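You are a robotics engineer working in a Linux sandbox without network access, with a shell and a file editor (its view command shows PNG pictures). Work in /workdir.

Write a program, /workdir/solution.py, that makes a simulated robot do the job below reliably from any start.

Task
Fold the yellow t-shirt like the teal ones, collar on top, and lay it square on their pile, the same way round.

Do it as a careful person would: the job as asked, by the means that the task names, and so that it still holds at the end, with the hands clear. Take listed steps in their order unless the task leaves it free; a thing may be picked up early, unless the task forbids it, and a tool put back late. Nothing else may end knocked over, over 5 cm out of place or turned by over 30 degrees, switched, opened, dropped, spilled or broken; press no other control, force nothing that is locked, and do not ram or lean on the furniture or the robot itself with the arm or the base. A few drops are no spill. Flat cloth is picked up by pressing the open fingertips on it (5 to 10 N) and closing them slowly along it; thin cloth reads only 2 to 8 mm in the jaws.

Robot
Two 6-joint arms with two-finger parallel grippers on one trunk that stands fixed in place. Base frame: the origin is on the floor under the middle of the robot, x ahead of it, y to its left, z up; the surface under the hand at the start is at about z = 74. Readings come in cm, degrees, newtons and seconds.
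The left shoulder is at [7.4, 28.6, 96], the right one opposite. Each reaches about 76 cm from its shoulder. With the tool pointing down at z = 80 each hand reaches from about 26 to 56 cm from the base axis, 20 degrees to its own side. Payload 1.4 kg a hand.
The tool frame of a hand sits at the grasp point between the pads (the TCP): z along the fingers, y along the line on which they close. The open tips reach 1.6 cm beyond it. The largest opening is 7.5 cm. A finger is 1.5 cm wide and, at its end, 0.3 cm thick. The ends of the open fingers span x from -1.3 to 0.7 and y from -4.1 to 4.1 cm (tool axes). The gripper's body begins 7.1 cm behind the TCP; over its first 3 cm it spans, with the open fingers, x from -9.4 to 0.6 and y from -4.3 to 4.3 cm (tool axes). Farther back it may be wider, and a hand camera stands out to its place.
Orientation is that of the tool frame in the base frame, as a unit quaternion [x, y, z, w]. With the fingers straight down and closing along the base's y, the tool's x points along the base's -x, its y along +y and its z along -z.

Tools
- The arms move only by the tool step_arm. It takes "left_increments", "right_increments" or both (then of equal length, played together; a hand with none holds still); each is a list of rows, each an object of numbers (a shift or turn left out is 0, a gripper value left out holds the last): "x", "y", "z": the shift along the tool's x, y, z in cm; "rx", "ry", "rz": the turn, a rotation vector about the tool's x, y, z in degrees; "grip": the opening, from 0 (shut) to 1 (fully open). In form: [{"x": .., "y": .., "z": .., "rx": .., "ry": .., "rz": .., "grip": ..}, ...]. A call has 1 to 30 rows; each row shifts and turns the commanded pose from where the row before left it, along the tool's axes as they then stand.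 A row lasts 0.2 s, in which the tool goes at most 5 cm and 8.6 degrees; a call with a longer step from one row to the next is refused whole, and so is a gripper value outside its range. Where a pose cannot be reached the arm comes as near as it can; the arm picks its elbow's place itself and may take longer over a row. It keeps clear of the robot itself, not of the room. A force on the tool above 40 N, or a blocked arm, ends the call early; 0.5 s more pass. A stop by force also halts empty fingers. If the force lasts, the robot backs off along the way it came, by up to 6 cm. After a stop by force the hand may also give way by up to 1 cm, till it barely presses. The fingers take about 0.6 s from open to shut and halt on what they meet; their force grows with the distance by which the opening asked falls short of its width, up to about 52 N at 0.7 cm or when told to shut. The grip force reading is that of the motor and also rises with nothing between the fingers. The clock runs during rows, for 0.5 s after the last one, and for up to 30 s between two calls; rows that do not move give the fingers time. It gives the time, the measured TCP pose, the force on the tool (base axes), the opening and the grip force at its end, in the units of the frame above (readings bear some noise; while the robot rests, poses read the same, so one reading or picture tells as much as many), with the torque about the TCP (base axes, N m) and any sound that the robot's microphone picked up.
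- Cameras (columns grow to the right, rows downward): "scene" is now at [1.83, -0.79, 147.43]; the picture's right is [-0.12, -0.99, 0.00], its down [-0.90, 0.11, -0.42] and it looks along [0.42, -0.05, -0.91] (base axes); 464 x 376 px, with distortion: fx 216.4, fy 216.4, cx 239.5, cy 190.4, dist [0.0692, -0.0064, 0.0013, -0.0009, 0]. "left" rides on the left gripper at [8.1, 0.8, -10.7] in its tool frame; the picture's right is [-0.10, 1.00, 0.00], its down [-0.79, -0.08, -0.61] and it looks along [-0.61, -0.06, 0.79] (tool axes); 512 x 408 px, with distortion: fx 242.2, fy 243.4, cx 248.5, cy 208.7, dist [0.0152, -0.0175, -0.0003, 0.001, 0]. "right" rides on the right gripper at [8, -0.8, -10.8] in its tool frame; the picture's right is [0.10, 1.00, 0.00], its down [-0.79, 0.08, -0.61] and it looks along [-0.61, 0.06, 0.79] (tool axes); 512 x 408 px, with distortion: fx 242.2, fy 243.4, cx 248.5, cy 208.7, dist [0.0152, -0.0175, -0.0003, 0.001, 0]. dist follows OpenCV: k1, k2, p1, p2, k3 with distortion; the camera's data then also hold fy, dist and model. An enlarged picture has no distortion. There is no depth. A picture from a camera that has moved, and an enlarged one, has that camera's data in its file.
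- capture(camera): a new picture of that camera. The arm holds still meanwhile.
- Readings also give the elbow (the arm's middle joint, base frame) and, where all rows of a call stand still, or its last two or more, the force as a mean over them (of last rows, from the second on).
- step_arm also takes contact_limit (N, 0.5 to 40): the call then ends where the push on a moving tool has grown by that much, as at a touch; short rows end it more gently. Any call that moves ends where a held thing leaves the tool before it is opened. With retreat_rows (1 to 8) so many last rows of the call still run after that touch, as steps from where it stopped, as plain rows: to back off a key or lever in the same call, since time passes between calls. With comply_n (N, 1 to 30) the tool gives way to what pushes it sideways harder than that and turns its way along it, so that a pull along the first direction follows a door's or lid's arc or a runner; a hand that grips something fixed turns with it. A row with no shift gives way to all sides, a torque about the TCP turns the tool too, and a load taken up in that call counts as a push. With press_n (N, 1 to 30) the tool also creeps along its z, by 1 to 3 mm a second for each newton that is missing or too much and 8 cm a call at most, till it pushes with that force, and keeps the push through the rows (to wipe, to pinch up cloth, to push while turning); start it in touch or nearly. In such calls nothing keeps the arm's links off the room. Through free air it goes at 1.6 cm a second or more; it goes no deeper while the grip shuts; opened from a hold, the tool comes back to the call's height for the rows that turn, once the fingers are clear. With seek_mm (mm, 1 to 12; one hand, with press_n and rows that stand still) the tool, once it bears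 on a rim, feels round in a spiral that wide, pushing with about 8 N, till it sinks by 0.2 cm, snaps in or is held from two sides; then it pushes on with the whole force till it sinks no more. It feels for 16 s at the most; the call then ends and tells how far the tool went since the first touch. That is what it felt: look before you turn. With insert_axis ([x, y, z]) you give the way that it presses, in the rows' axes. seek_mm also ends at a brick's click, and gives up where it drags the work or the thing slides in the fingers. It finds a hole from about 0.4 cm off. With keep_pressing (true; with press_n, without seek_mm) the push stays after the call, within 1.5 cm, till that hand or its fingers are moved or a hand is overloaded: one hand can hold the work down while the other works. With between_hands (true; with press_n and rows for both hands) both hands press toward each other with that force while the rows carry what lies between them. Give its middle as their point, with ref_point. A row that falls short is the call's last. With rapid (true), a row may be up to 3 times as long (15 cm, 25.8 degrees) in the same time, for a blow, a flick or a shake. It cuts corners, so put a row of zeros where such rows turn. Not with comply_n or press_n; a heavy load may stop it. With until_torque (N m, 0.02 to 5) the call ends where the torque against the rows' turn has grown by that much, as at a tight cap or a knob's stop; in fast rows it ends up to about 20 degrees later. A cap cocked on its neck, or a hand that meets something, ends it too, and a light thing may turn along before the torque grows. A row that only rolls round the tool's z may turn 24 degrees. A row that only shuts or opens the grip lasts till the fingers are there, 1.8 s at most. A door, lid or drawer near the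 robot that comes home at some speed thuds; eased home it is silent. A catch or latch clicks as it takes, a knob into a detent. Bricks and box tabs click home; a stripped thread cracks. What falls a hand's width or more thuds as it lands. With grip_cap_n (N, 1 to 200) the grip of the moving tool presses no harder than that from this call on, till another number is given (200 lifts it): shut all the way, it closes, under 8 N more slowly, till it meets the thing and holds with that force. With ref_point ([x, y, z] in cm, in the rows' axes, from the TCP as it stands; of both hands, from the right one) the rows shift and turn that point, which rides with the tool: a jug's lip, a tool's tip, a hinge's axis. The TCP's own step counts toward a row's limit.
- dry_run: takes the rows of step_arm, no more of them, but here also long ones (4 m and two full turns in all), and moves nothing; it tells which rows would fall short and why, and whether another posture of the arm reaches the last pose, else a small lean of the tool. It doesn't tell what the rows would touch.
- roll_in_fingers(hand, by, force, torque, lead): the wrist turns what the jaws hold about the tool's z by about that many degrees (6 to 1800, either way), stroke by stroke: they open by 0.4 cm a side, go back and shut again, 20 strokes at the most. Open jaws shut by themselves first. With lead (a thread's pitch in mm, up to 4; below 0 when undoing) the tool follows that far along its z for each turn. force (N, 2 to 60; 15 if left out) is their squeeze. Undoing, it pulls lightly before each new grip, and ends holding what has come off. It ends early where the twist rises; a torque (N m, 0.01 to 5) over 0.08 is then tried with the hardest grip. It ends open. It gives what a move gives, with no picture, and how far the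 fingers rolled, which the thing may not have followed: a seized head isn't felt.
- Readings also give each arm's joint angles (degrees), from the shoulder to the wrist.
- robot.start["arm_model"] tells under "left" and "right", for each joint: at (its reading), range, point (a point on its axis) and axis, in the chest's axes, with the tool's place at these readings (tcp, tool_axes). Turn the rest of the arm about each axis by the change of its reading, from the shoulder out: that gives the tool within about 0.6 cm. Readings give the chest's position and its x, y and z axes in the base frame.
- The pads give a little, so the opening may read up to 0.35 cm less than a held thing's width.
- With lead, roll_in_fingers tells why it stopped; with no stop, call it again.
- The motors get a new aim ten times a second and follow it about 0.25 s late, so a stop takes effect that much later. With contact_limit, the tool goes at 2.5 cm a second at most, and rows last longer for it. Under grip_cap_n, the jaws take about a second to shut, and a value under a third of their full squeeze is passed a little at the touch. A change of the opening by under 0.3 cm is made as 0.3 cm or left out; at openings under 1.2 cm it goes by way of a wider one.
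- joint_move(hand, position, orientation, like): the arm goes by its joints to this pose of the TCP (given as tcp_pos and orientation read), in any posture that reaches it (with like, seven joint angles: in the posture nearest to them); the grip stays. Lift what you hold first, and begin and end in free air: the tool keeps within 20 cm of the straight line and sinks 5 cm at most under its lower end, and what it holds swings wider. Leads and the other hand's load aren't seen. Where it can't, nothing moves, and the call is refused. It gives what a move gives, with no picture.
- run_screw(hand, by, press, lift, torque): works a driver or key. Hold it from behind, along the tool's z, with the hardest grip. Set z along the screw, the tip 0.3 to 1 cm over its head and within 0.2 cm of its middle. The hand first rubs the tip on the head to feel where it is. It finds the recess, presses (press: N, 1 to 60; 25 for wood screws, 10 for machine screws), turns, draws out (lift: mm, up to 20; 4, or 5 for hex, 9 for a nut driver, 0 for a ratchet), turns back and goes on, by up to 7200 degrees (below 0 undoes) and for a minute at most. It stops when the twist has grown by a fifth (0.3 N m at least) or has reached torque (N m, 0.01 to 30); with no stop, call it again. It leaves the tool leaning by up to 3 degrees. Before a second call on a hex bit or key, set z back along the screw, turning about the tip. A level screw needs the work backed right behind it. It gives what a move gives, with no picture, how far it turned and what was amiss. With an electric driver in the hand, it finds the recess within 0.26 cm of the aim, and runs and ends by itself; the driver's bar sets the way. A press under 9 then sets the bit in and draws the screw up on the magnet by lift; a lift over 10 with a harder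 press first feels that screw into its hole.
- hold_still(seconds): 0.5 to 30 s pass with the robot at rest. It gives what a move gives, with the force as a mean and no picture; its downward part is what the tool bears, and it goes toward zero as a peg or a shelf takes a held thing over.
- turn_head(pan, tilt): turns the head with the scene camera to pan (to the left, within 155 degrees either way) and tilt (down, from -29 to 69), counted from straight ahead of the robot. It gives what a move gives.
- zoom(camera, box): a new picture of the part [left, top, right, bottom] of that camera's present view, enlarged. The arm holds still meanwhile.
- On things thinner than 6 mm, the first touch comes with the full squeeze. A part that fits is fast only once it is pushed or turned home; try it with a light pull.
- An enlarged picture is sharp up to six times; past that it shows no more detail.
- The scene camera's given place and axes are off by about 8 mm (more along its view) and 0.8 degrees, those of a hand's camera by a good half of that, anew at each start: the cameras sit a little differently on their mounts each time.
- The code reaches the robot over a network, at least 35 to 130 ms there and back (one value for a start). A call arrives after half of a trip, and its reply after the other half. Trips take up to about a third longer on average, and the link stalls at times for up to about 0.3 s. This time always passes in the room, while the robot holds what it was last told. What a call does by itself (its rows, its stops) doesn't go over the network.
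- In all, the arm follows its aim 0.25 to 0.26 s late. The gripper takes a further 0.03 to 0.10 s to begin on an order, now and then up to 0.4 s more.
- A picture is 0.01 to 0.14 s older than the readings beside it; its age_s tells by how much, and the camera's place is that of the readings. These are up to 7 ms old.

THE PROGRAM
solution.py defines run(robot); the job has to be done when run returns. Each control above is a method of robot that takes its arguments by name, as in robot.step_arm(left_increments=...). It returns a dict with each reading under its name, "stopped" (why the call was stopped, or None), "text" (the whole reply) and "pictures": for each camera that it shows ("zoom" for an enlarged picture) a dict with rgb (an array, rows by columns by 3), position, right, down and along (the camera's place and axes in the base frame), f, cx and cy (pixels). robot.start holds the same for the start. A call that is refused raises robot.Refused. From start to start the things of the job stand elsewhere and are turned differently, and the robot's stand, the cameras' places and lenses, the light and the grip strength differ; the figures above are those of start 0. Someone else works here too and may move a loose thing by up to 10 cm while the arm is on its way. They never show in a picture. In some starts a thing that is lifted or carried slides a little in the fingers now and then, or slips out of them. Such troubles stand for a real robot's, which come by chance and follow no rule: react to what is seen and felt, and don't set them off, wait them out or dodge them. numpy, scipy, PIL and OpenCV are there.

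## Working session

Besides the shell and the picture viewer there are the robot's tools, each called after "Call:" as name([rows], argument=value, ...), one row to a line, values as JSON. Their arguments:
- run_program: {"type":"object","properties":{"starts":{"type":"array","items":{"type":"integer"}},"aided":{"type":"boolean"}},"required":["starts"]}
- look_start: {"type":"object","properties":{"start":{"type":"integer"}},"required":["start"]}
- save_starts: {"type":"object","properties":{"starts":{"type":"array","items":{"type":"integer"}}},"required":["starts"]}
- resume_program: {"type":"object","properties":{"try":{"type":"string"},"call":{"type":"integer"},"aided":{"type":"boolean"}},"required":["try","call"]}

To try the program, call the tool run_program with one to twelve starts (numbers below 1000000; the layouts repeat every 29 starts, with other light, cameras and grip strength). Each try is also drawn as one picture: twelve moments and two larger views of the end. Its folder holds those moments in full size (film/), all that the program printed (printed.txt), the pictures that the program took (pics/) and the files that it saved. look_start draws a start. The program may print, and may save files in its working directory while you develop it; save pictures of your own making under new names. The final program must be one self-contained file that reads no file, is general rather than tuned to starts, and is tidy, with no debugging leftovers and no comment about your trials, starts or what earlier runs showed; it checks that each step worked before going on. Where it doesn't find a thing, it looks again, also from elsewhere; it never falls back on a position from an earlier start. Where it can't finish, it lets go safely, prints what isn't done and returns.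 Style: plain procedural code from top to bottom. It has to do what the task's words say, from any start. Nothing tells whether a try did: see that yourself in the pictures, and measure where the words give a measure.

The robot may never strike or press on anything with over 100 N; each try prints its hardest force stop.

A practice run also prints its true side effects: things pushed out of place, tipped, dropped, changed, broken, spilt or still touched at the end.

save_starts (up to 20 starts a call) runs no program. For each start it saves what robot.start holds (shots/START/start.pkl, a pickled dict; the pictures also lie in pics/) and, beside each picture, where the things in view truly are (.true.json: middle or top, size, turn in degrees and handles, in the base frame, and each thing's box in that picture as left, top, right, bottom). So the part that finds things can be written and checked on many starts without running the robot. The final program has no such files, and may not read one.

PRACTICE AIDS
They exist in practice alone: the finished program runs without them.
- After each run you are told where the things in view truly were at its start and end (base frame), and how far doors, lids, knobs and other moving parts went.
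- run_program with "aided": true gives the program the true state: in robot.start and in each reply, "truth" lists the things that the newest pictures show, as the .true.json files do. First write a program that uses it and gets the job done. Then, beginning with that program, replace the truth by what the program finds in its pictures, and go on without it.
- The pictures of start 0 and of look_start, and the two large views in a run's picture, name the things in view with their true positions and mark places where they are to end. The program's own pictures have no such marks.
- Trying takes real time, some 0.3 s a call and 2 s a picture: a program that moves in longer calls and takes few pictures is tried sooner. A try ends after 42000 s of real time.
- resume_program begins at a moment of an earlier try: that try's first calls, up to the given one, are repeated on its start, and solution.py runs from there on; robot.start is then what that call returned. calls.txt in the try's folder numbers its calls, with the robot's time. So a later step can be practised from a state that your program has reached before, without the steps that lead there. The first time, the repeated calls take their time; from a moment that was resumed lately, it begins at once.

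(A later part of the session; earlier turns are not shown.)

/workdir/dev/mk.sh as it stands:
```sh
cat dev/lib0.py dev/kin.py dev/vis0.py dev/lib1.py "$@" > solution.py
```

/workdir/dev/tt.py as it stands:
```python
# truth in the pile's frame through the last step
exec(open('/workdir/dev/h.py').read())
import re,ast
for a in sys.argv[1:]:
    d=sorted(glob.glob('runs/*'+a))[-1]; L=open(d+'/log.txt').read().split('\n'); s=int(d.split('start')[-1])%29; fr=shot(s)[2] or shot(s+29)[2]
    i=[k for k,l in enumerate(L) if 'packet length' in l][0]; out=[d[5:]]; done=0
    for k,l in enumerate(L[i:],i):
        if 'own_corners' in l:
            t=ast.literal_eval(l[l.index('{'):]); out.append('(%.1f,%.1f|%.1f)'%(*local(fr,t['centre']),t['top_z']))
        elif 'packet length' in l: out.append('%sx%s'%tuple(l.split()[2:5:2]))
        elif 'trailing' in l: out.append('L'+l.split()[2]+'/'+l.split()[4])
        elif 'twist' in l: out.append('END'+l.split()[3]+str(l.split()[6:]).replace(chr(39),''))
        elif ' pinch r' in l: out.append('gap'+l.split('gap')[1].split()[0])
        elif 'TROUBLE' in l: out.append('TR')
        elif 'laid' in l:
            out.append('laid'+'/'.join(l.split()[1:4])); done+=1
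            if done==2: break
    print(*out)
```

```bash
cd /workdir; python3 dev/tt.py $(ls runs|grep ^049); python3 dev/hv.py $(ls runs|grep ^049)
```

```text
049_start166 19.5x17.5 (14.7,51.2|77.3) (0.1,26.1|77.2) gap0.61 L23.0/-0.9 (0.5,15.4|85.7) L15.5/1.2 (0.5,8.4|88.8) L12.0/4.1 (0.1,3.8|89.6) END-6.4[-0.3, -0.3, -0.2] (-0.0,-0.4|83.1) (-0.0,-0.5|82.5) laid-1.5/-0.9/-4.9 (-0.0,-0.5|81.7) laid-1.5/-0.8/-5.6
049_start170 19.6x16.9 (7.5,40.7|77.9) (-1.8,25.8|77.3) gap0.6 L22.5/7.3 (-0.8,15.5|85.1) L15.2/1.0 (-0.2,8.9|88.3) L11.9/1.3 (-0.2,4.7|89.1) END-5.8[-0.8, -1.0, -0.9] (-0.3,1.1|82.7) (-0.2,1.0|82.2) laid-0.5/0.2/-6.0 (-0.2,1.0|81.5) laid1.6/0.4/-1.8
049_start175 19.2x17.5 (-8.8,37.9|78.4) (-2.0,25.9|77.6) gap0.87 L24.3/2.1 (-1.2,16.5|85.1) L15.3/3.5 (-0.5,8.3|88.5) L11.9/1.8 (-0.3,4.2|89.5) END-7.6[1.0, 0.8, 0.8] (-0.6,0.8|83.6) (-0.5,0.6|82.4) laid0.8/0.4/-5.7 (-0.5,0.6|81.7) laid0.9/0.4/-4.5
049_start187 19.3x17.4 (25.3,40.7|77.3) (-1.3,25.6|77.4) gap0.66 L22.6/-0.2 (-1.3,15.0|85.6) L15.6/-0.1 (-0.8,8.6|88.3) L12.0/4.7 (-0.7,4.1|89.6) END-6.1[-0.7, -0.6, -0.5] (-0.5,0.2|83.3) (-0.5,-0.1|82.7) laid0.0/-0.8/0.7 (-0.4,-0.1|81.9) laid-0.0/-0.8/-0.6
049_start232 19.4x18.1 (-18.2,44.2|77.8) (-1.3,25.3|77.2) gap0.65 L24.2/1.7 (-1.2,16.4|84.4) L15.5/-0.1 (-1.1,8.3|87.7) L11.1/2.5 (-0.9,3.3|89.0) END-7.3[0.9, 0.8, 0.0] (-1.0,-0.1|83.2) (-1.1,-0.2|82.2) laid0.3/-0.5/-2.0 (-1.1,-0.2|81.6) laid0.1/-0.5/-2.8
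049_start235 19.8x18.3 (-8.3,38.6|78.1) (-1.8,25.4|77.7) gap0.58 L24.4/-4.2 (-1.2,16.6|85.3) L15.3/3.2 (-1.0,8.1|88.9) L11.9/2.6 (-0.4,3.9|89.7) END-7.7[1.1, 0.9, 1.0] (-0.6,0.3|83.7) (-0.6,0.1|82.8) laid-0.5/-0.1/-5.9 (-0.6,0.1|82.0) laid0.8/-0.2/-5.0
049_start237 20.2x19.5 (6.5,43.3|78.2) (-1.9,26.1|77.8) gap0.57 L24.7/2.5 (-0.8,16.3|84.9) L15.8/-0.4 (0.1,8.0|87.9) L11.7/-3.2 (0.6,2.8|88.6) END-8.2[1.4, 1.7, 1.3] (0.2,-0.3|82.5) (0.2,-0.4|81.8) laid1.8/-0.6/-3.5 (0.2,-0.4|81.6) laid1.8/-0.5/-3.1
049_start244 20.3x17.4 (10.5,47.8|77.5) (-1.7,26.1|77.6) gap0.78 L22.8/-0.1 (-0.8,15.2|85.9) L15.5/-0.2 (-0.4,8.4|89.0) L12.0/1.9 (-0.5,4.0|90.1) END-6.2[-0.5, -0.6, -0.5] (-0.8,0.6|83.2) (-0.8,0.5|82.3) laid-1.1/0.2/-7.1 (-0.8,0.5|81.6) laid0.8/0.2/-3.9
049_start247 20.2x17.7 (-4.6,51.9|77.8) (-4.0,23.8|77.4) (-0.3,23.8|77.4) gap0.61 L24.0/-7.5 (-2.5,15.6|84.1) L14.7/6.6 (-1.5,7.2|87.8) L9.5/2.3 (-0.8,1.9|88.6) END-6.5[0.7, -0.1, -1.2] (-0.6,-0.3|82.4) (-0.6,-0.4|82.4) laid1.1/-0.8/3.7 (-0.6,-0.4|81.7) laid-0.4/-0.9/3.1
049_start250 19.5x18.3 (0.7,37.2|78.4) (-1.7,26.1|78.4) gap0.55 L23.2/-0.2 (-1.6,15.8|84.9) L15.5/-1.2 (-1.1,8.5|88.0) L11.8/2.1 (-1.1,4.1|88.9) END-6.6[-0.1, -0.1, -0.2] (-0.8,0.4|83.1) (-0.7,0.3|82.8) laid0.7/0.2/2.5 (-0.7,0.3|81.7) laid0.6/0.2/1.8
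049_start254 19.7x17.5 (9.1,41.5|77.8) (0.6,24.6|77.4) gap0.85 L23.7/-4.6 (0.2,15.7|85.2) L15.9/4.4 (0.3,8.4|88.3) L11.4/0.3 (0.2,3.1|89.3) END-7.1[0.4, 0.8, 0.1] (0.2,-0.2|83.2) (0.2,-1.0|82.1) laid-0.5/-1.3/-5.4 (0.2,-1.0|81.6) laid-0.5/-1.3/-5.3
049_start256 19.4x17.1 (11.4,40.5|77.8) (-1.9,25.5|77.7) gap0.62 L22.7/-1.1 (-1.3,15.2|85.2) L15.3/1.0 (-1.2,8.3|88.3) L11.2/-1.8 (-1.2,3.5|89.3) END-5.8[-0.6, -0.8, -1.2] (-1.2,-0.1|83.5) (-1.2,-0.2|82.6) laid0.0/-0.6/-1.2 (-1.2,-0.3|81.6) laid0.2/-0.6/-0.7
```

View /workdir/pics/a.png

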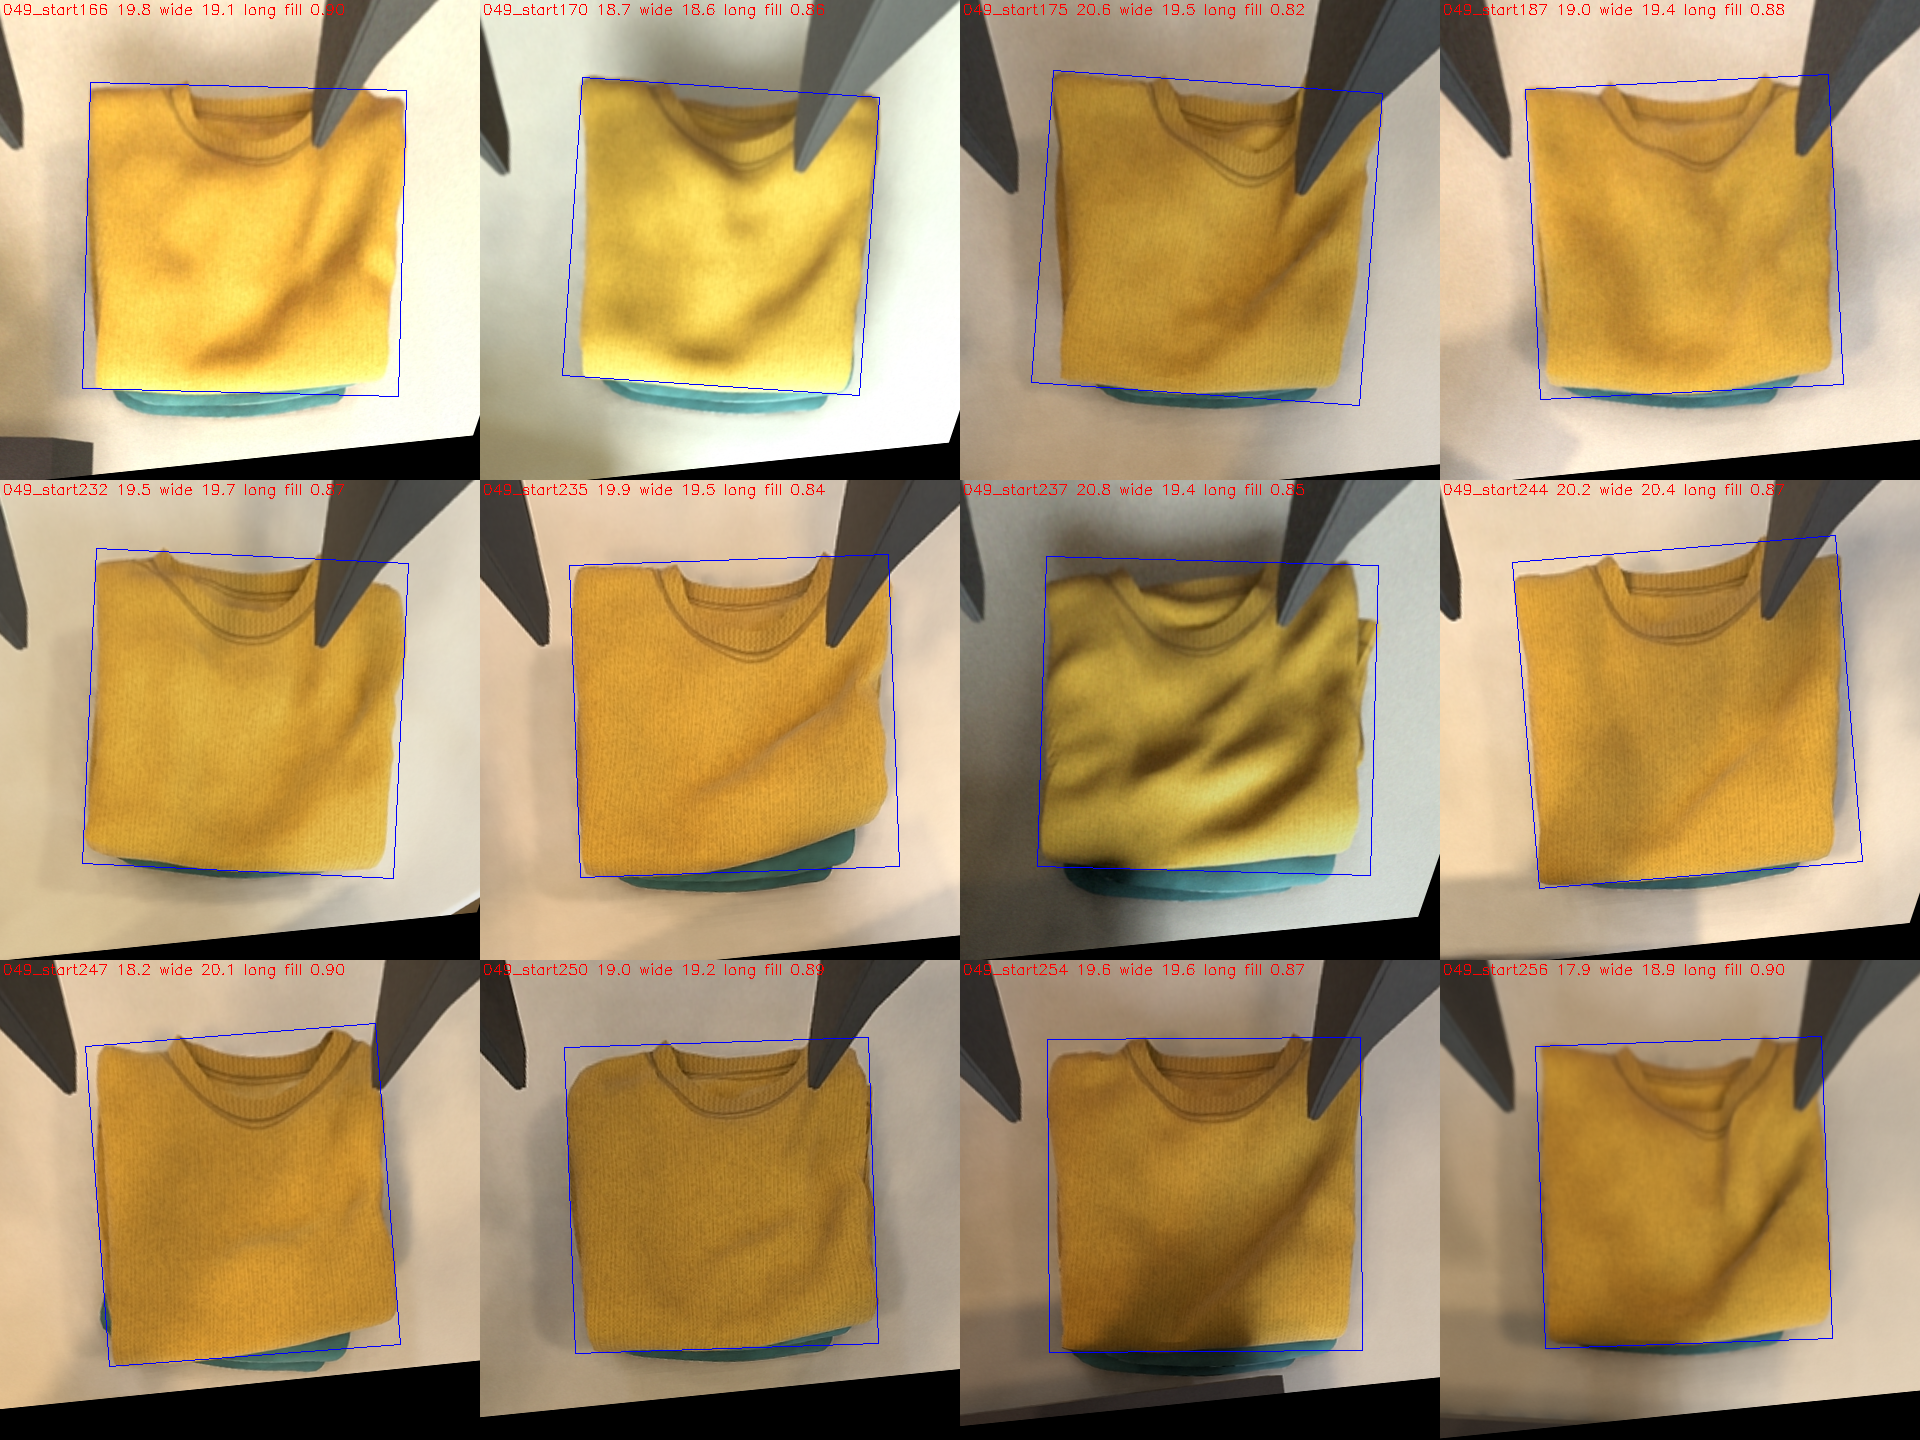

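```bash
cd /workdir && ls && cat mk.sh && wc -l src/* && cat src/a_base.py src/dbg.py src/b_move.py
```

```text
__pycache__
dev
mk.sh
old
pics
runs
shots
solution.py
src
start0
summ.py
v.sh
x
# sh mk.sh [state file to resume from]
cd /workdir; cat src/a_base.py src/dbg.py src/b_move.py src/c_see.py src/d_hand.py src/e_steps.py > solution.py
[ -n "$1" ] && echo "RESUME = '$(base64 -w0 $1)'" >> solution.py
python3 -m py_compile solution.py
  108 src/a_base.py
   90 src/b_move.py
  263 src/c_see.py
   91 src/d_hand.py
   37 src/dbg.py
  331 src/e_steps.py
  920 total
"""Fold the yellow t-shirt and lay it, collar up, on the pile of teal ones."""
import cv2
import numpy as np
from scipy import ndimage, optimize
from scipy.spatial.transform import Rotation

HANDS = ("left", "right")
SIDE = {"left": 1, "right": -1}
SHOULDER = {hand: np.array([6.0, 30 * SIDE[hand], 96]) for hand in HANDS}
UP = np.array([0.0, 0.0, 1.0])
TABLE = 74.0
TIP = np.array([-0.3, 0.0, 1.6])  # middle of the fingertips, in the tool frame
FULL_OPENING = 7.5
CELL = 0.2
MAP_X, MAP_Y = np.meshgrid(np.arange(8, 92, CELL), np.arange(-85, 60, CELL), indexing="ij")

# Left halves of two outlines as (u toward the collar, v to the left): a spread shirt from
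# the middle of its hem, and a folded one from its centre.
SPREAD = np.array([(0, 15.1), (23.3, 15.1), (21.9, 18.7), (30.1, 23.8), (36.4, 12.6), (38.2, 9), (40.2, 5), (38.7, 2)])
FOLDED = np.array([(-9.7, 3), (-9.2, 7.7), (-8.0, 8.6), (6.3, 8.6), (8.2, 6.8), (9.3, 4.5), (8.8, 2)])
SLEEVE_SPAN, HALF_WIDTH, FOLDED_LENGTH, PILE_HEIGHT = 46.6, 9.0, 19.9, 4.0
CLEAR_SPOTS = (30, -55), (17, -58), (30, -14), (40, -45)  # where the right hand waits while the head looks at the pile

state = {}


class Trouble(Exception):
    """A step did not go as planned."""


# ---------------------------------------------------------------- geometry
# A pose is (fingertip position, tool axes); a frame is (origin, heading).


def unit(heading):
    return np.array([np.cos(np.radians(heading)), np.sin(np.radians(heading)), 0.0])


def heading_of(vector):
    return np.degrees(np.arctan2(vector[1], vector[0]))


def turn(vector):
    return Rotation.from_rotvec(np.radians(vector)).as_matrix()


def turn_between(a, b):
    return np.degrees(Rotation.from_matrix(a.T @ b).as_rotvec())


def blend(a, b, t):
    return a @ turn(turn_between(a, b) * t)


def leaning(lean, toward):
    return turn(lean * unit(toward - 90))


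def tool(yaw, lean=0, toward=0):
    """Tool axes: fingers down, turned by yaw, then pointed by lean toward a heading."""
    return leaning(lean, toward) @ turn(yaw * UP) @ np.diag([-1.0, 1.0, -1.0])


def place(frame, u, v, height=0.0):
    """The point u along and v to the left in a frame, so high over the table."""
    origin, heading = frame
    return np.array([origin[0], origin[1], TABLE + height]) + u * unit(heading) + v * unit(heading + 90)


def local(frame, points):
    origin, heading = frame
    return (np.asarray(points)[..., :2] - origin[:2]) @ np.array([unit(heading)[:2], unit(heading + 90)[:2]]).T


def joints(hand, pose):
    """The arm's joint angles at a pose, and the length by which it could stretch further."""
    tip, axes = pose
    side = SIDE[hand]
    wrist = tip - axes @ (TIP + [4.41, 0, 16.64]) - SHOULDER[hand]
    azimuth = heading_of(wrist)
    out, across, fingers = unit(azimuth), unit(azimuth + 90), axes[:, 2]
    link = fingers - across * (fingers @ across)
    link /= np.linalg.norm(link)
    ahead, above = (wrist - 7.39 * link) @ out - 2, (wrist - 7.39 * link)[2]
    span, upper, fore = np.hypot(ahead, above), 26.4, 25.22
    a = np.degrees(np.arccos(np.clip((upper**2 + span**2 - fore**2) / (2 * upper * span), -1, 1)))
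    b = np.degrees(np.arccos(np.clip((fore**2 + span**2 - upper**2) / (2 * fore * span), -1, 1)))
    shoulder, elbow = 90 - heading_of((ahead, above)) - a, 13.75 + a + b
    pitch = 180 - heading_of((-link[2], link @ out)) - shoulder - elbow
    swing = 90 + side * np.degrees(np.arcsin(fingers @ across))
    front = np.cross(link, across)
    roll = side * heading_of((-axes[:, 0] @ front, axes[:, 0] @ np.cross(fingers, front)))
    return np.array([-side * azimuth, shoulder, elbow, pitch, swing, roll]), upper + fore - span


def in_reach(hand, pose):
    angles, slack = joints(hand, pose)
    return slack > 1.0 and angles[2] < 170 and abs(angles[3]) < 85 and abs(angles[4] - 90) < 84


def within_reach(hand, tip, axes):
    """The pose, with its fingers pointed away from the shoulder and rolled as far as it takes to reach it."""
    outward = heading_of(tip - SHOULDER[hand])
    poses = ((tip, leaning(lean, outward) @ axes) for lean in range(60))
    tip, axes = next((pose for pose in poses if in_reach(hand, pose)), (tip, axes))
    roll = joints(hand, (tip, axes))[0][5]
    return tip, axes @ turn(SIDE[hand] * (roll - np.clip(roll, -115, 115)) * UP)


import time, pickle, sys, traceback  #DBG
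np.set_printoptions(suppress=True)
T0 = time.time()
def note(*a):
    with open('log.txt', 'a') as f: print(*a, file=f)
def keep(name, **k):
    state['n'] = state.get('n', 0) + 1
    pickle.dump(k, open('k%02d_%s.pkl' % (state['n'], name), 'wb'))
def log(part):
    r = state['reading']; tag = sys._getframe(2).f_code.co_name
    for h, path in part.items():
        p, R = measured(h)
        note('%5.0f %5.1f' % (time.time() - T0, r['clock']), tag, h[0], p.round(2), 'err', (p - path[-1][0]).round(2), '%.1fdeg' % np.linalg.norm(turn_between(R, path[-1][1])), 'F', r[h + '_wrist_force'], 'gap', r[h + '_finger_gap'], r[h + '_finger_force'], r['stopped'] or '')
    for l in r['text'].split('\n'):
        if not l.startswith(('clock', 'left', 'right', 'chest', 'head')): note('     >', l)
def truth():
    for t in state['reading'].get('truth', []):
        note('   truth', {k: v for k, v in t.items() if k in ('centre', 'top_z', 'own_corners', 'neck', 'yaw', 'size', 'turn')})
def cap(*cs):
    for c in cs: state['robot'].capture(camera=c)
RESUME = None
STOP = 9
def checkpoint(number):
    small = {k: state[k] for k in state if k not in ('robot', 'reading', 'aim', 'scene', 'hidden', 'n')}
    c = state['reading']['clock']
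    note('== step %d at %.1f' % (number, c))
    import zlib
    open('state_%05.1f_%d.z' % (c, number), 'wb').write(zlib.compress(pickle.dumps((number, small))))
def skipped(number):
    if number >= STOP: return True
    if RESUME is None: return False
    import zlib, base64
    first, small = pickle.loads(zlib.decompress(base64.b64decode(RESUME)))
    if number == first: state.update(small)
    return number < first


# ------------------------------------------------------------------ motion


def reading(hand, name):
    return state["reading"][f"{hand}_{name}"]


def measured(hand):
    axes = Rotation.from_quat(reading(hand, "orientation")).as_matrix()
    return np.array(reading(hand, "tcp_pos")) + axes @ TIP, axes


def rows_along(hand, path):
    """Rows for step_arm through (tip, axes) or (tip, axes, opening), from the hand's present aim."""
    rows, (tip, axes) = [], state["aim"][hand]
    for next_tip, next_axes, *opening in path:
        shift = axes.T @ (next_tip - next_axes @ TIP - tip + axes @ TIP)
        row = dict(zip(("x", "y", "z", "rx", "ry", "rz"), map(float, [*shift, *turn_between(axes, next_axes)])))
        if opening:
            row["grip"] = float(opening[0]) / FULL_OPENING
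        rows.append(row)
        tip, axes = next_tip, next_axes
    return rows


def play(paths, leeway=1, **options):
    """Run the hands' paths together; raise Trouble where they are stopped or fall short."""
    for first in range(0, len(next(iter(paths.values()))), 30):
        part = {hand: path[first:first + 30] for hand, path in paths.items()}
        rows = {f"{hand}_increments": rows_along(hand, path) for hand, path in part.items()}
        state["reading"] = state["robot"].step_arm(**rows, **options)
        fault = state["reading"]["stopped"]
        log(part)  #DBG
        for hand, path in part.items():
            (tip, axes), (true_tip, true_axes) = path[-1][:2], measured(hand)
            if "press_n" in options:
                sunk = (true_tip - tip) @ axes[:, 2] + max(0.0, reading(hand, "wrist_force")[2]) / 14
                tip = tip + sunk * axes[:, 2]
            lag = max(np.linalg.norm(tip - true_tip) / 2.5, np.linalg.norm(turn_between(axes, true_axes)) / 5)
            if lag > (2 if "press_n" in options else leeway):
                fault = fault or f"the {hand} hand fell short of its aim"
            if "press_n" not in options and (tip[2] > TABLE + 3.5 or lag > 1):
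                trust = 1.0 if lag > 0.35 else 0.5
                tip, axes = tip + trust * (true_tip - tip), blend(axes, true_axes, trust)
            state["aim"][hand] = tip, axes
        if fault:
            state["aim"].update({hand: measured(hand) for hand in part})
            raise Trouble(fault)


def fractions(count):
    return np.arange(1, count + 1) / count


def line(start, end, count, *opening):
    return [(start[0] + (end[0] - start[0]) * t, blend(start[1], end[1], t), *opening) for t in fractions(count)]


def route(stops, *opening, step=4.6):
    """Straight paths from the present aims through stops, each a pose for every moving hand."""
    paths, last = {hand: [] for hand in stops[0]}, state["aim"]
    for stop in stops:
        stop, count = {hand: within_reach(hand, *pose) for hand, pose in stop.items()}, 1
        for hand, (tip, axes) in stop.items():
            angle = np.linalg.norm(turn_between(last[hand][1], axes))
            count = max(count, int(np.ceil(max(np.linalg.norm(tip - last[hand][0]) / step, angle / 8.3))))
        for hand in stop:
            paths[hand] += line(last[hand], stop[hand], count, *opening)
        last = stop
    return paths


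def shifted(poses, shift):
    return {hand: (pose[0] + shift, pose[1]) for hand, pose in poses.items()}


def aims(hands=HANDS):
    return {hand: state["aim"][hand] for hand in hands}


def park(right=(33, -29)):
    """Lift the hands and take them out of the head camera's view of the work."""
    lifted, aside = {}, {}
    for hand, spot in zip(HANDS, ((33, 33), right)):
        (tip, axes), spot = state["aim"][hand], np.array([*spot, TABLE + 17])
        if np.linalg.norm(tip - spot) > 2:
            lifted[hand], aside[hand] = (tip + max(0.0, TABLE + 11 - tip[2]) * UP, axes), (spot, tool(0))
    if aside:
        play(route([lifted, aside]))
```

```bash
cd /workdir && cat src/c_see.py src/d_hand.py
```

```text
# ------------------------------------------------------------------ vision
# The head camera's pictures are laid out as maps of the table. Each hand camera then
# tells where its fingertips are on that map, which takes out the errors of both.


def project(picture, points):
    rays = np.asarray(points, float) - picture["position"]
    depth = np.maximum(rays @ picture["along"], 1e-3)
    x, y = rays @ picture["right"] / depth, rays @ picture["down"] / depth
    k1, k2, p1, p2, k3 = picture.get("dist", np.zeros(5))
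    r2 = np.minimum(x * x + y * y, 3)
    radial = 1 + r2 * (k1 + r2 * (k2 + r2 * k3))
    x, y = x * radial + 2 * p1 * x * y + p2 * (r2 + 2 * x * x), y * radial + p1 * (r2 + 2 * y * y) + 2 * p2 * x * y
    return np.stack([picture["cx"] + picture["f"] * x, picture["cy"] + picture.get("fy", picture["f"]) * y], -1)


def rays_of(picture, pixels):
    lens = np.array([[picture["f"], 0, picture["cx"]], [0, picture.get("fy", picture["f"]), picture["cy"]], [0, 0, 1]])
    dist = np.array(picture.get("dist", np.zeros(5)))
    flat = cv2.undistortPoints(np.array(pixels, float).reshape(-1, 1, 2), lens, dist).reshape(-1, 2)
    return flat[:, :1] * picture["right"] + flat[:, 1:] * picture["down"] + picture["along"]


def colours(picture):
    """Masks of the yellow and teal cloth and of the pale table, whatever the colour of the light."""
    red, green, blue = np.log(cv2.GaussianBlur(picture["rgb"], (0, 0), 0.8) + 8.0).transpose(2, 0, 1)
    greenness, warmth, bright = green - red, green - blue, red > np.log(100)
    plain = bright & (np.abs(greenness + 0.1) < 0.22) & (warmth < 0.35)
    cast = (np.median(greenness[plain]), np.median(warmth[plain])) if plain.sum() > 2000 else (-0.13, 0.17)
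    greenness, warmth = greenness - cast[0], warmth - cast[1]
    teal = (greenness > 0.27) & (green > np.log(30))
    yellow = (warmth > 0.37) & (warmth + greenness > 0.2) & (red > np.log(45)) & ~teal
    return {"yellow": yellow, "teal": teal, "pale": bright & ~yellow & ~teal}


def on_map(picture, mask, height):
    pixels = project(picture, np.stack([MAP_X, MAP_Y, np.full_like(MAP_X, TABLE + height)], -1)).astype("f4")
    return cv2.remap(mask.astype("f4"), pixels[..., 0], pixels[..., 1], cv2.INTER_LINEAR) > 0.5


def largest(mask):
    labels, count = ndimage.label(ndimage.binary_opening(mask, iterations=2))
    return ndimage.binary_fill_holes(labels == 1 + np.argmax(np.bincount(labels.ravel(), minlength=2)[1:]))


def cells(mask):
    return np.c_[MAP_X[mask], MAP_Y[mask]]


def distance_field(mask):
    outside, inside = (cv2.distanceTransform(m.astype("u1"), cv2.DIST_L2, cv2.DIST_MASK_PRECISE) for m in (~mask, mask))
    return np.where(mask, 0.5 - inside, outside - 0.5).astype(float) * CELL


def sample(grid, points):
    index = [(points[..., 0] - MAP_X[0, 0]) / CELL, (points[..., 1] - MAP_Y[0, 0]) / CELL]
    return ndimage.map_coordinates(grid, index, order=1, mode="nearest")


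def zoom_on(centre, half):
    scene = state["scene"]
    corners = project(scene, [[centre[0] + a, centre[1] + b, TABLE + 1] for a in (-half, half) for b in (-half, half)])
    size = scene["rgb"].shape[1::-1]
    box = [*np.clip(corners.min(0), 0, size), *np.clip(corners.max(0), 0, size)]
    picture = state["robot"].zoom(camera="scene", box=[int(edge) for edge in box])["pictures"]["zoom"]
    return {**picture, "position": picture["position"] + state["head_error"] * UP}


def footprint(picture, colour, heights):
    """Where on the map the picture shows that colour at all of these heights; notes what the robot hides."""
    masks = colours(picture)
    dark = ndimage.binary_opening(~np.any(list(masks.values()), axis=0), iterations=8)
    state["hidden"] = ndimage.binary_dilation(on_map(picture, dark, heights[0]) | on_map(picture, dark, heights[-1]), iterations=4)
    return largest(np.all([on_map(picture, masks[colour], height) for height in heights], axis=0))


def find(colour, heights=(0.4,)):
    """Footprint of the cloth of that colour, from a wide picture and then a close one."""
    for pan in (None, 20, -45, -15):
        if pan is not None:
            state["robot"].turn_head(pan=pan, tilt=65)
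        state["scene"] = state["robot"].capture(camera="scene")["pictures"]["scene"]
        points = cells(footprint(state["scene"], colour, heights))
        if len(points) > 1500:
            low, high = points.min(0), points.max(0)
            return footprint(zoom_on((low + high) / 2, max(high - low) / 2 + 5), colour, heights)
    raise Trouble(f"no {colour} shirt is in view")


def extent(points, axis, low, high):
    """The ends, along one axis, of the points that lie between low and high on the other."""
    band = points[(points[:, 1 - axis] > min(low, high)) & (points[:, 1 - axis] < max(low, high)), axis]
    if len(band) < 20:
        raise Trouble("the cloth is not where its outline should be")
    return np.percentile(band, [0.5, 99.5]) + [-0.15, 0.15]


def edge_near(mask, point, inward):
    """Where the line through a point, followed inward, first meets the shape."""
    points = point + np.arange(-6, 6, 0.05)[:, None] * inward
    inside = sample(mask.astype(float), points) > 0.5
    if inside[0] or not inside.any():
        raise Trouble("the edge of the cloth is not where it should be")
    return points[np.argmax(inside)]


def square_frame(mask, heading):
    """Frame (middle of the near edge, heading), length and width of a roughly oblong shape."""
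    points = cells(mask)
    if len(points) < 1000:
        raise Trouble("the cloth is not in view")
    frame = points.mean(0), heading
    for _ in range(4):
        inside = local(frame, points)
        near, far = extent(inside, 0, -7, 7)
        along = np.linspace(near + 3.5, far - 5, 10)
        edges = np.array([extent(inside, 1, u - 0.5, u + 0.5) for u in along])
        slope, middle = np.polyfit(along, edges.mean(1), 1)
        frame = place(frame, 0, middle), frame[1] + np.degrees(np.arctan(slope))
    return (place(frame, near, 0), frame[1]), far - near, np.median(edges[:, 1] - edges[:, 0])


def outline(half, left=np.inf, right=np.inf):
    """A whole outline from its left half, cut off so far to either side."""
    return np.clip(np.vstack([half, half[::-1] * [1, -1]]), [-np.inf, -right], [np.inf, left])


def filled(corners):
    pixels = np.round((corners - [MAP_X[0, 0], MAP_Y[0, 0]]) / CELL).astype("i4")
    return cv2.fillPoly(np.zeros(MAP_X.shape, "u1"), [pixels[:, ::-1].copy()], 1) > 0


def fit_outline(mask, corners, headings, origin=None):
    """Lay an outline on a shape that may be partly hidden.

    Gives its frame, the share of the outline that is seen and how far the shape sticks out of it."""
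    if mask.sum() < 1500:
        raise Trouble("the cloth is not in view")
    anchor = np.array([35.0, 0.0])
    shape = filled(corners + anchor)
    field, middle = distance_field(shape), cells(shape).mean(0) - anchor
    rim = cells(mask & ~ndimage.binary_erosion(mask))[::3]
    weight = 1 - 0.8 * sample(state["hidden"].astype(float), rim)

    def beyond(guess):
        return sample(field, local((guess[:2], guess[2]), rim) + anchor) + CELL / 2

    def misfit(guess, scale):
        off = beyond(guess)
        scale = np.where(off > 0, 2 * scale, scale)
        return np.where(off > 0, 1, weight) * off / np.sqrt(1 + (off / scale) ** 2)

    fits = []
    for heading in headings:
        guess = [*(place((cells(mask).mean(0), heading), *-middle) if origin is None else origin)[:2], heading]
        for scale in (4, 1.5, 0.6) if origin is None else (1.5, 0.6):
            fit = optimize.least_squares(misfit, guess, args=(scale,), x_scale=[1, 1, 3], max_nfev=25)
            guess = fit.x
        fits.append(fit)
    best = min(fits, key=lambda fit: fit.cost).x
    frame = place((best, 0), 0, 0), best[2]
    edge = np.array([place(frame, u, v) for u, v in cells(shape & ~ndimage.binary_erosion(shape))[::3] - anchor])
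    return frame, np.mean(np.abs(sample(distance_field(mask), edge)) < 1.2), np.percentile(beyond(best), 99)


def was_moved(picture, colour, mask, height):
    """Whether the picture shows cloth of that colour beside its known footprint."""
    shown = ndimage.binary_opening(on_map(picture, colours(picture)[colour], height) & ~state["hidden"], iterations=2)
    beside = distance_field(mask)
    return np.sum(shown & (beside > (3 if colour == "teal" else 1.5)) & (beside < 11.5)) * CELL**2 > 6


def find_pile():
    """Frame of the pile; the right arm moves on while it hides too much of it."""
    for spot in dict.fromkeys([state["clear"], *CLEAR_SPOTS]):
        park(right=spot)
        try:
            mask = find("teal", (1.5, 3.0))
            frame, seen, excess = fit_outline(mask, outline(FOLDED), (-25, 0, 25))
        except Trouble:
            continue
        note("   pile", frame[0].round(1), "%.1f seen %.2f excess %.1f" % (frame[1], seen, excess))  #DBG
        if seen > 0.6 and excess < 2:
            whole = filled(np.array([place(frame, u, v)[:2] for u, v in outline(FOLDED)]))
            state.update(pile=mask | whole, clear=spot)
            return frame
    raise Trouble("the pile is not in view")


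def mount_error(picture, pose, gap):
    """How far a hand camera sits from its given place (tool axes), from where it shows the fingertips."""
    tip, axes = pose
    bright = np.log(cv2.GaussianBlur(picture["rgb"][..., 0].astype("f4"), (0, 0), 0.8) + 10)
    bright += 0.4 * colours(picture)["yellow"].astype("f4")
    score, kernel, fade = 0, np.ones((7, 7), "u1"), np.exp(-np.arange(41) / 14)[:, None]
    for s in (-1, 1):
        wedge = np.zeros((41, 61), "u1")
        cv2.fillPoly(wedge, [np.array([[30 + s * a, b] for a, b in ((-2, 10), (-5, 22), (-4, 40), (20, 40), (2, 10))])], 1)
        outer, inner = (cv2.dilate(wedge, kernel) - wedge) * fade, (wedge - cv2.erode(wedge, kernel)) * fade
        u, v = project(picture, tip + axes @ [0.9, s * (gap / 2 + 0.15), 0])
        patch = cv2.getRectSubPix(bright, (111, 91), (u, v + 10))
        match = cv2.matchTemplate(patch, (outer / outer.sum() - inner / inner.sum()).astype("f4"), cv2.TM_CCORR)
        score = score + ndimage.maximum_filter(match, 3)
    down, right = np.array(np.unravel_index(np.argmax(cv2.GaussianBlur(score, (0, 0), 1.5)), score.shape)) - 25
    depth = (tip - picture["position"]) @ picture["along"]
    return -axes.T @ (right * np.array(picture["right"]) + down * np.array(picture["down"])) * depth / picture["f"]


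def rim_pixels(picture, pose, gap):
    """Pixels of a hand camera's picture where the yellow cloth borders on the table."""
    tip, axes = pose
    masks = colours(picture)
    labels, _ = ndimage.label(ndimage.binary_opening(masks["yellow"], iterations=2))
    cloth = ndimage.binary_fill_holes((np.bincount(labels.ravel()) > 1500)[labels] & (labels > 0))
    table = ndimage.binary_dilation(ndimage.binary_opening(masks["pale"], iterations=3), iterations=5)
    rim = (cloth & ~ndimage.binary_erosion(cloth, border_value=1) & table).astype("u1")
    finger = np.array([[1.3, -0.4, 0.3], [1.3, 0.7, 0.3], [-0.7, -0.4, 0.3], [-4.7, -0.4, -6.6], [0.3, -0.5, -6.6], [0.3, 4, -6.6], [-4.7, 4, -6.6]])
    for s in (-1, 1):
        corners = project(picture, tip + (finger + [0, gap / 2, 0]) * [1, s, 1] @ axes.T)
        cv2.fillConvexPoly(rim, cv2.convexHull(corners.astype("i4")), 0)
    rim[int(project(picture, tip - 6.1 * axes[:, 2])[1]):] = 0
    return np.argwhere(rim)[::3, ::-1]


def locate_hand(hand, mask, height):
    """Update the offset between a hand's readings and the map, by laying its camera's view on the map."""
    picture = dict(state["robot"].capture(camera=hand)["pictures"][hand])
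    (tip, axes), gap = measured(hand), reading(hand, "finger_gap")
    state["mounts"][hand].append(mount_error(picture, (tip, axes), gap))
    picture["position"] = picture["position"] + axes @ np.median(state["mounts"][hand], axis=0)
    pixels = rim_pixels(picture, (tip, axes), gap)
    if len(pixels) < 30:
        return
    field = distance_field(mask)

    def hits(error, rays):
        tilt = turn(error[3:])
        eye, rays = tip + error[:3] + tilt @ (picture["position"] - tip), rays @ tilt.T
        return eye + rays * (TABLE + height - eye[2]) / np.minimum(rays[:, 2:], -0.05)

    rays = rays_of(picture, pixels)
    reach = np.linalg.norm((hits(np.zeros(6), rays) - tip)[:, :2], axis=1)
    rays, noise = rays[reach < 28], 0.15 + 0.015 * reach[reach < 28]
    if len(rays) < 30:
        return
    expected, spread = np.r_[state["offset"][hand], 0, 0, 0], np.array([1.2, 1.2, 0.4, 2.5, 2.5, 3])

    def misfit(error, scale):
        off = sample(field, hits(error, rays)) / noise / scale
        return np.r_[0.5 * scale * np.sign(off) * np.sqrt(np.log1p(off**2)), (error - expected) / spread * max(1, scale / 2)]

    error = expected
    for scale in (8, 3, 1.5):
        error = optimize.least_squares(misfit, error, args=(scale,), x_scale=spread, max_nfev=20).x
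    share = np.mean(np.abs(sample(field, hits(error, rays))) < 2 * noise)
    note("   locate", hand, error.round(2), "share %.2f" % share, len(rays), state["mounts"][hand][-1].round(2))  #DBG
    keep("loc", picture=picture, tip=tip, axes=axes, gap=gap, mask=mask, height=height, error=error, expected=expected, hand=hand)  #DBG
    if share > 0.7 and np.abs((error - expected) / spread).max() < 3.2:
        state["offset"][hand] = np.array([error[0], error[1], 0.0])



# ---------------------------------------------------------- handling cloth


def on_readings(poses):
    """Poses on the map as the hands have to read them."""
    return {hand: within_reach(hand, tip - state["offset"][hand], axes) for hand, (tip, axes) in poses.items()}


def tip_on_map(hand):
    return measured(hand)[0] + state["offset"][hand]


def press_on(mask, spots, opening, force, height=0.4):
    """Hover over spots on the cloth, see that it still lies there, and press the fingertips on it."""
    play(route([on_readings(shifted(spots, rise * UP)) for rise in (8, 4.5)], opening))
    if was_moved(zoom_on(cells(mask).mean(0), 30), "yellow", mask, height):
        raise Trouble("the shirt was moved")
    for hand in spots:
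        locate_hand(hand, mask, height)
    down = on_readings({hand: (tip + (0.3 + abs(axes[2, 0])) * UP, axes) for hand, (tip, axes) in spots.items()})
    play(route([shifted(down, 2 * UP), down], step=1.5))
    for _ in range(3):
        before = {hand: measured(hand)[0][2] for hand in spots}
        play({hand: [pose] * 3 for hand, pose in aims(spots).items()}, press_n=force)
        if all(reading(hand, "wrist_force")[2] > 0.6 * force or before[hand] - measured(hand)[0][2] < 0.1 for hand in spots):
            cap(*spots)  #DBG
            return
    raise Trouble("the fingertips did not meet the cloth")


def slide(hands, frame, goal, force=2.5):
    """Take the cloth under the fingertips along the table from one frame to another.

    Fingers that come toward the shoulder tip that way, so that the soft wrist does not trail."""
    def pose(hand, t):
        tip, axes = state["aim"][hand]
        pivot, rotation = frame[0] - state["offset"][hand], turn((goal[1] - frame[1]) * t * UP)
        moved = pivot + (goal[0] - frame[0]) * t + rotation @ (tip - pivot) + 0.25 * UP
        inward = np.linalg.norm(tip - SHOULDER[hand]) - np.linalg.norm(moved - SHOULDER[hand])
        return within_reach(hand, moved, rotation @ axes @ turn([0, np.clip(1.8 * inward, 0, 16), 0]))

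    travel = max(np.linalg.norm(pose(hand, 1)[0] - pose(hand, 0)[0]) for hand in hands)
    steps = fractions(int(max(abs(goal[1] - frame[1]) / 6.5, travel / 1.2)) + 2) * (1 + 0.3 / max(travel, 3))
    play({hand: [pose(hand, t) for t in steps] for hand in hands}, press_n=force)
    cap(*hands)  #DBG
    play(route([{hand: (tip + [0, SIDE[hand], 4.5], axes) for hand, (tip, axes) in aims(hands).items()}], step=3))


def pinch(mask, grips, opening, bite, **options):
    """Pinch up the cloth; each grip is a point on its edge, the way inward and the tool's axes."""
    spots = {hand: (edge + inward * (bite - opening / 2), axes) for hand, (edge, inward, axes) in grips.items()}
    press_on(mask, spots, opening, 7, **options)
    gaps = [*(opening + (1 - opening) * fractions(int((opening - 1) / 0.7))), 0.0]
    play({hand: [(tip + grips[hand][1] * (opening - gap) / 2, axes, gap) for gap in gaps]
          for hand, (tip, axes) in aims(grips).items()}, press_n=7)
    cap(*grips)  #DBG
    check_hold(grips)


def check_hold(hands):
    for hand in hands:
        if reading(hand, "finger_gap") < 0.08:
            raise Trouble(f"the {hand} hand holds no cloth")


def carry(paths):
    """Run paths with cloth in the fingers, and see that it is still there."""
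    play(paths, leeway=3)
    check_hold(paths)


def stroke_off(poses, onward, opening, sweep):
    """Open the fingers and stroke the held edge flat; sweep lists how far onward and up they go."""
    play({hand: [(*within_reach(hand, tip + ahead * onward + rise * UP, axes), opening) for ahead, rise in sweep]
          for hand, (tip, axes) in poses.items()})


def clear_of_pile(frame, points, margin, most):
    """The frame, moved to the left until these points of it keep their distance from the pile."""
    field = distance_field(state["pile"])
    for shift in np.arange(0, most + 0.1, 0.5):
        moved = frame[0] + [0, shift, 0], frame[1]
        if sample(field, np.array([place(moved, u, v) for u, v in points])).min() > margin:
            break
    return moved


def ahead_of_robot(x):
    return np.array([x, 0, TABLE]) + np.mean(list(state["offset"].values()), axis=0)
```

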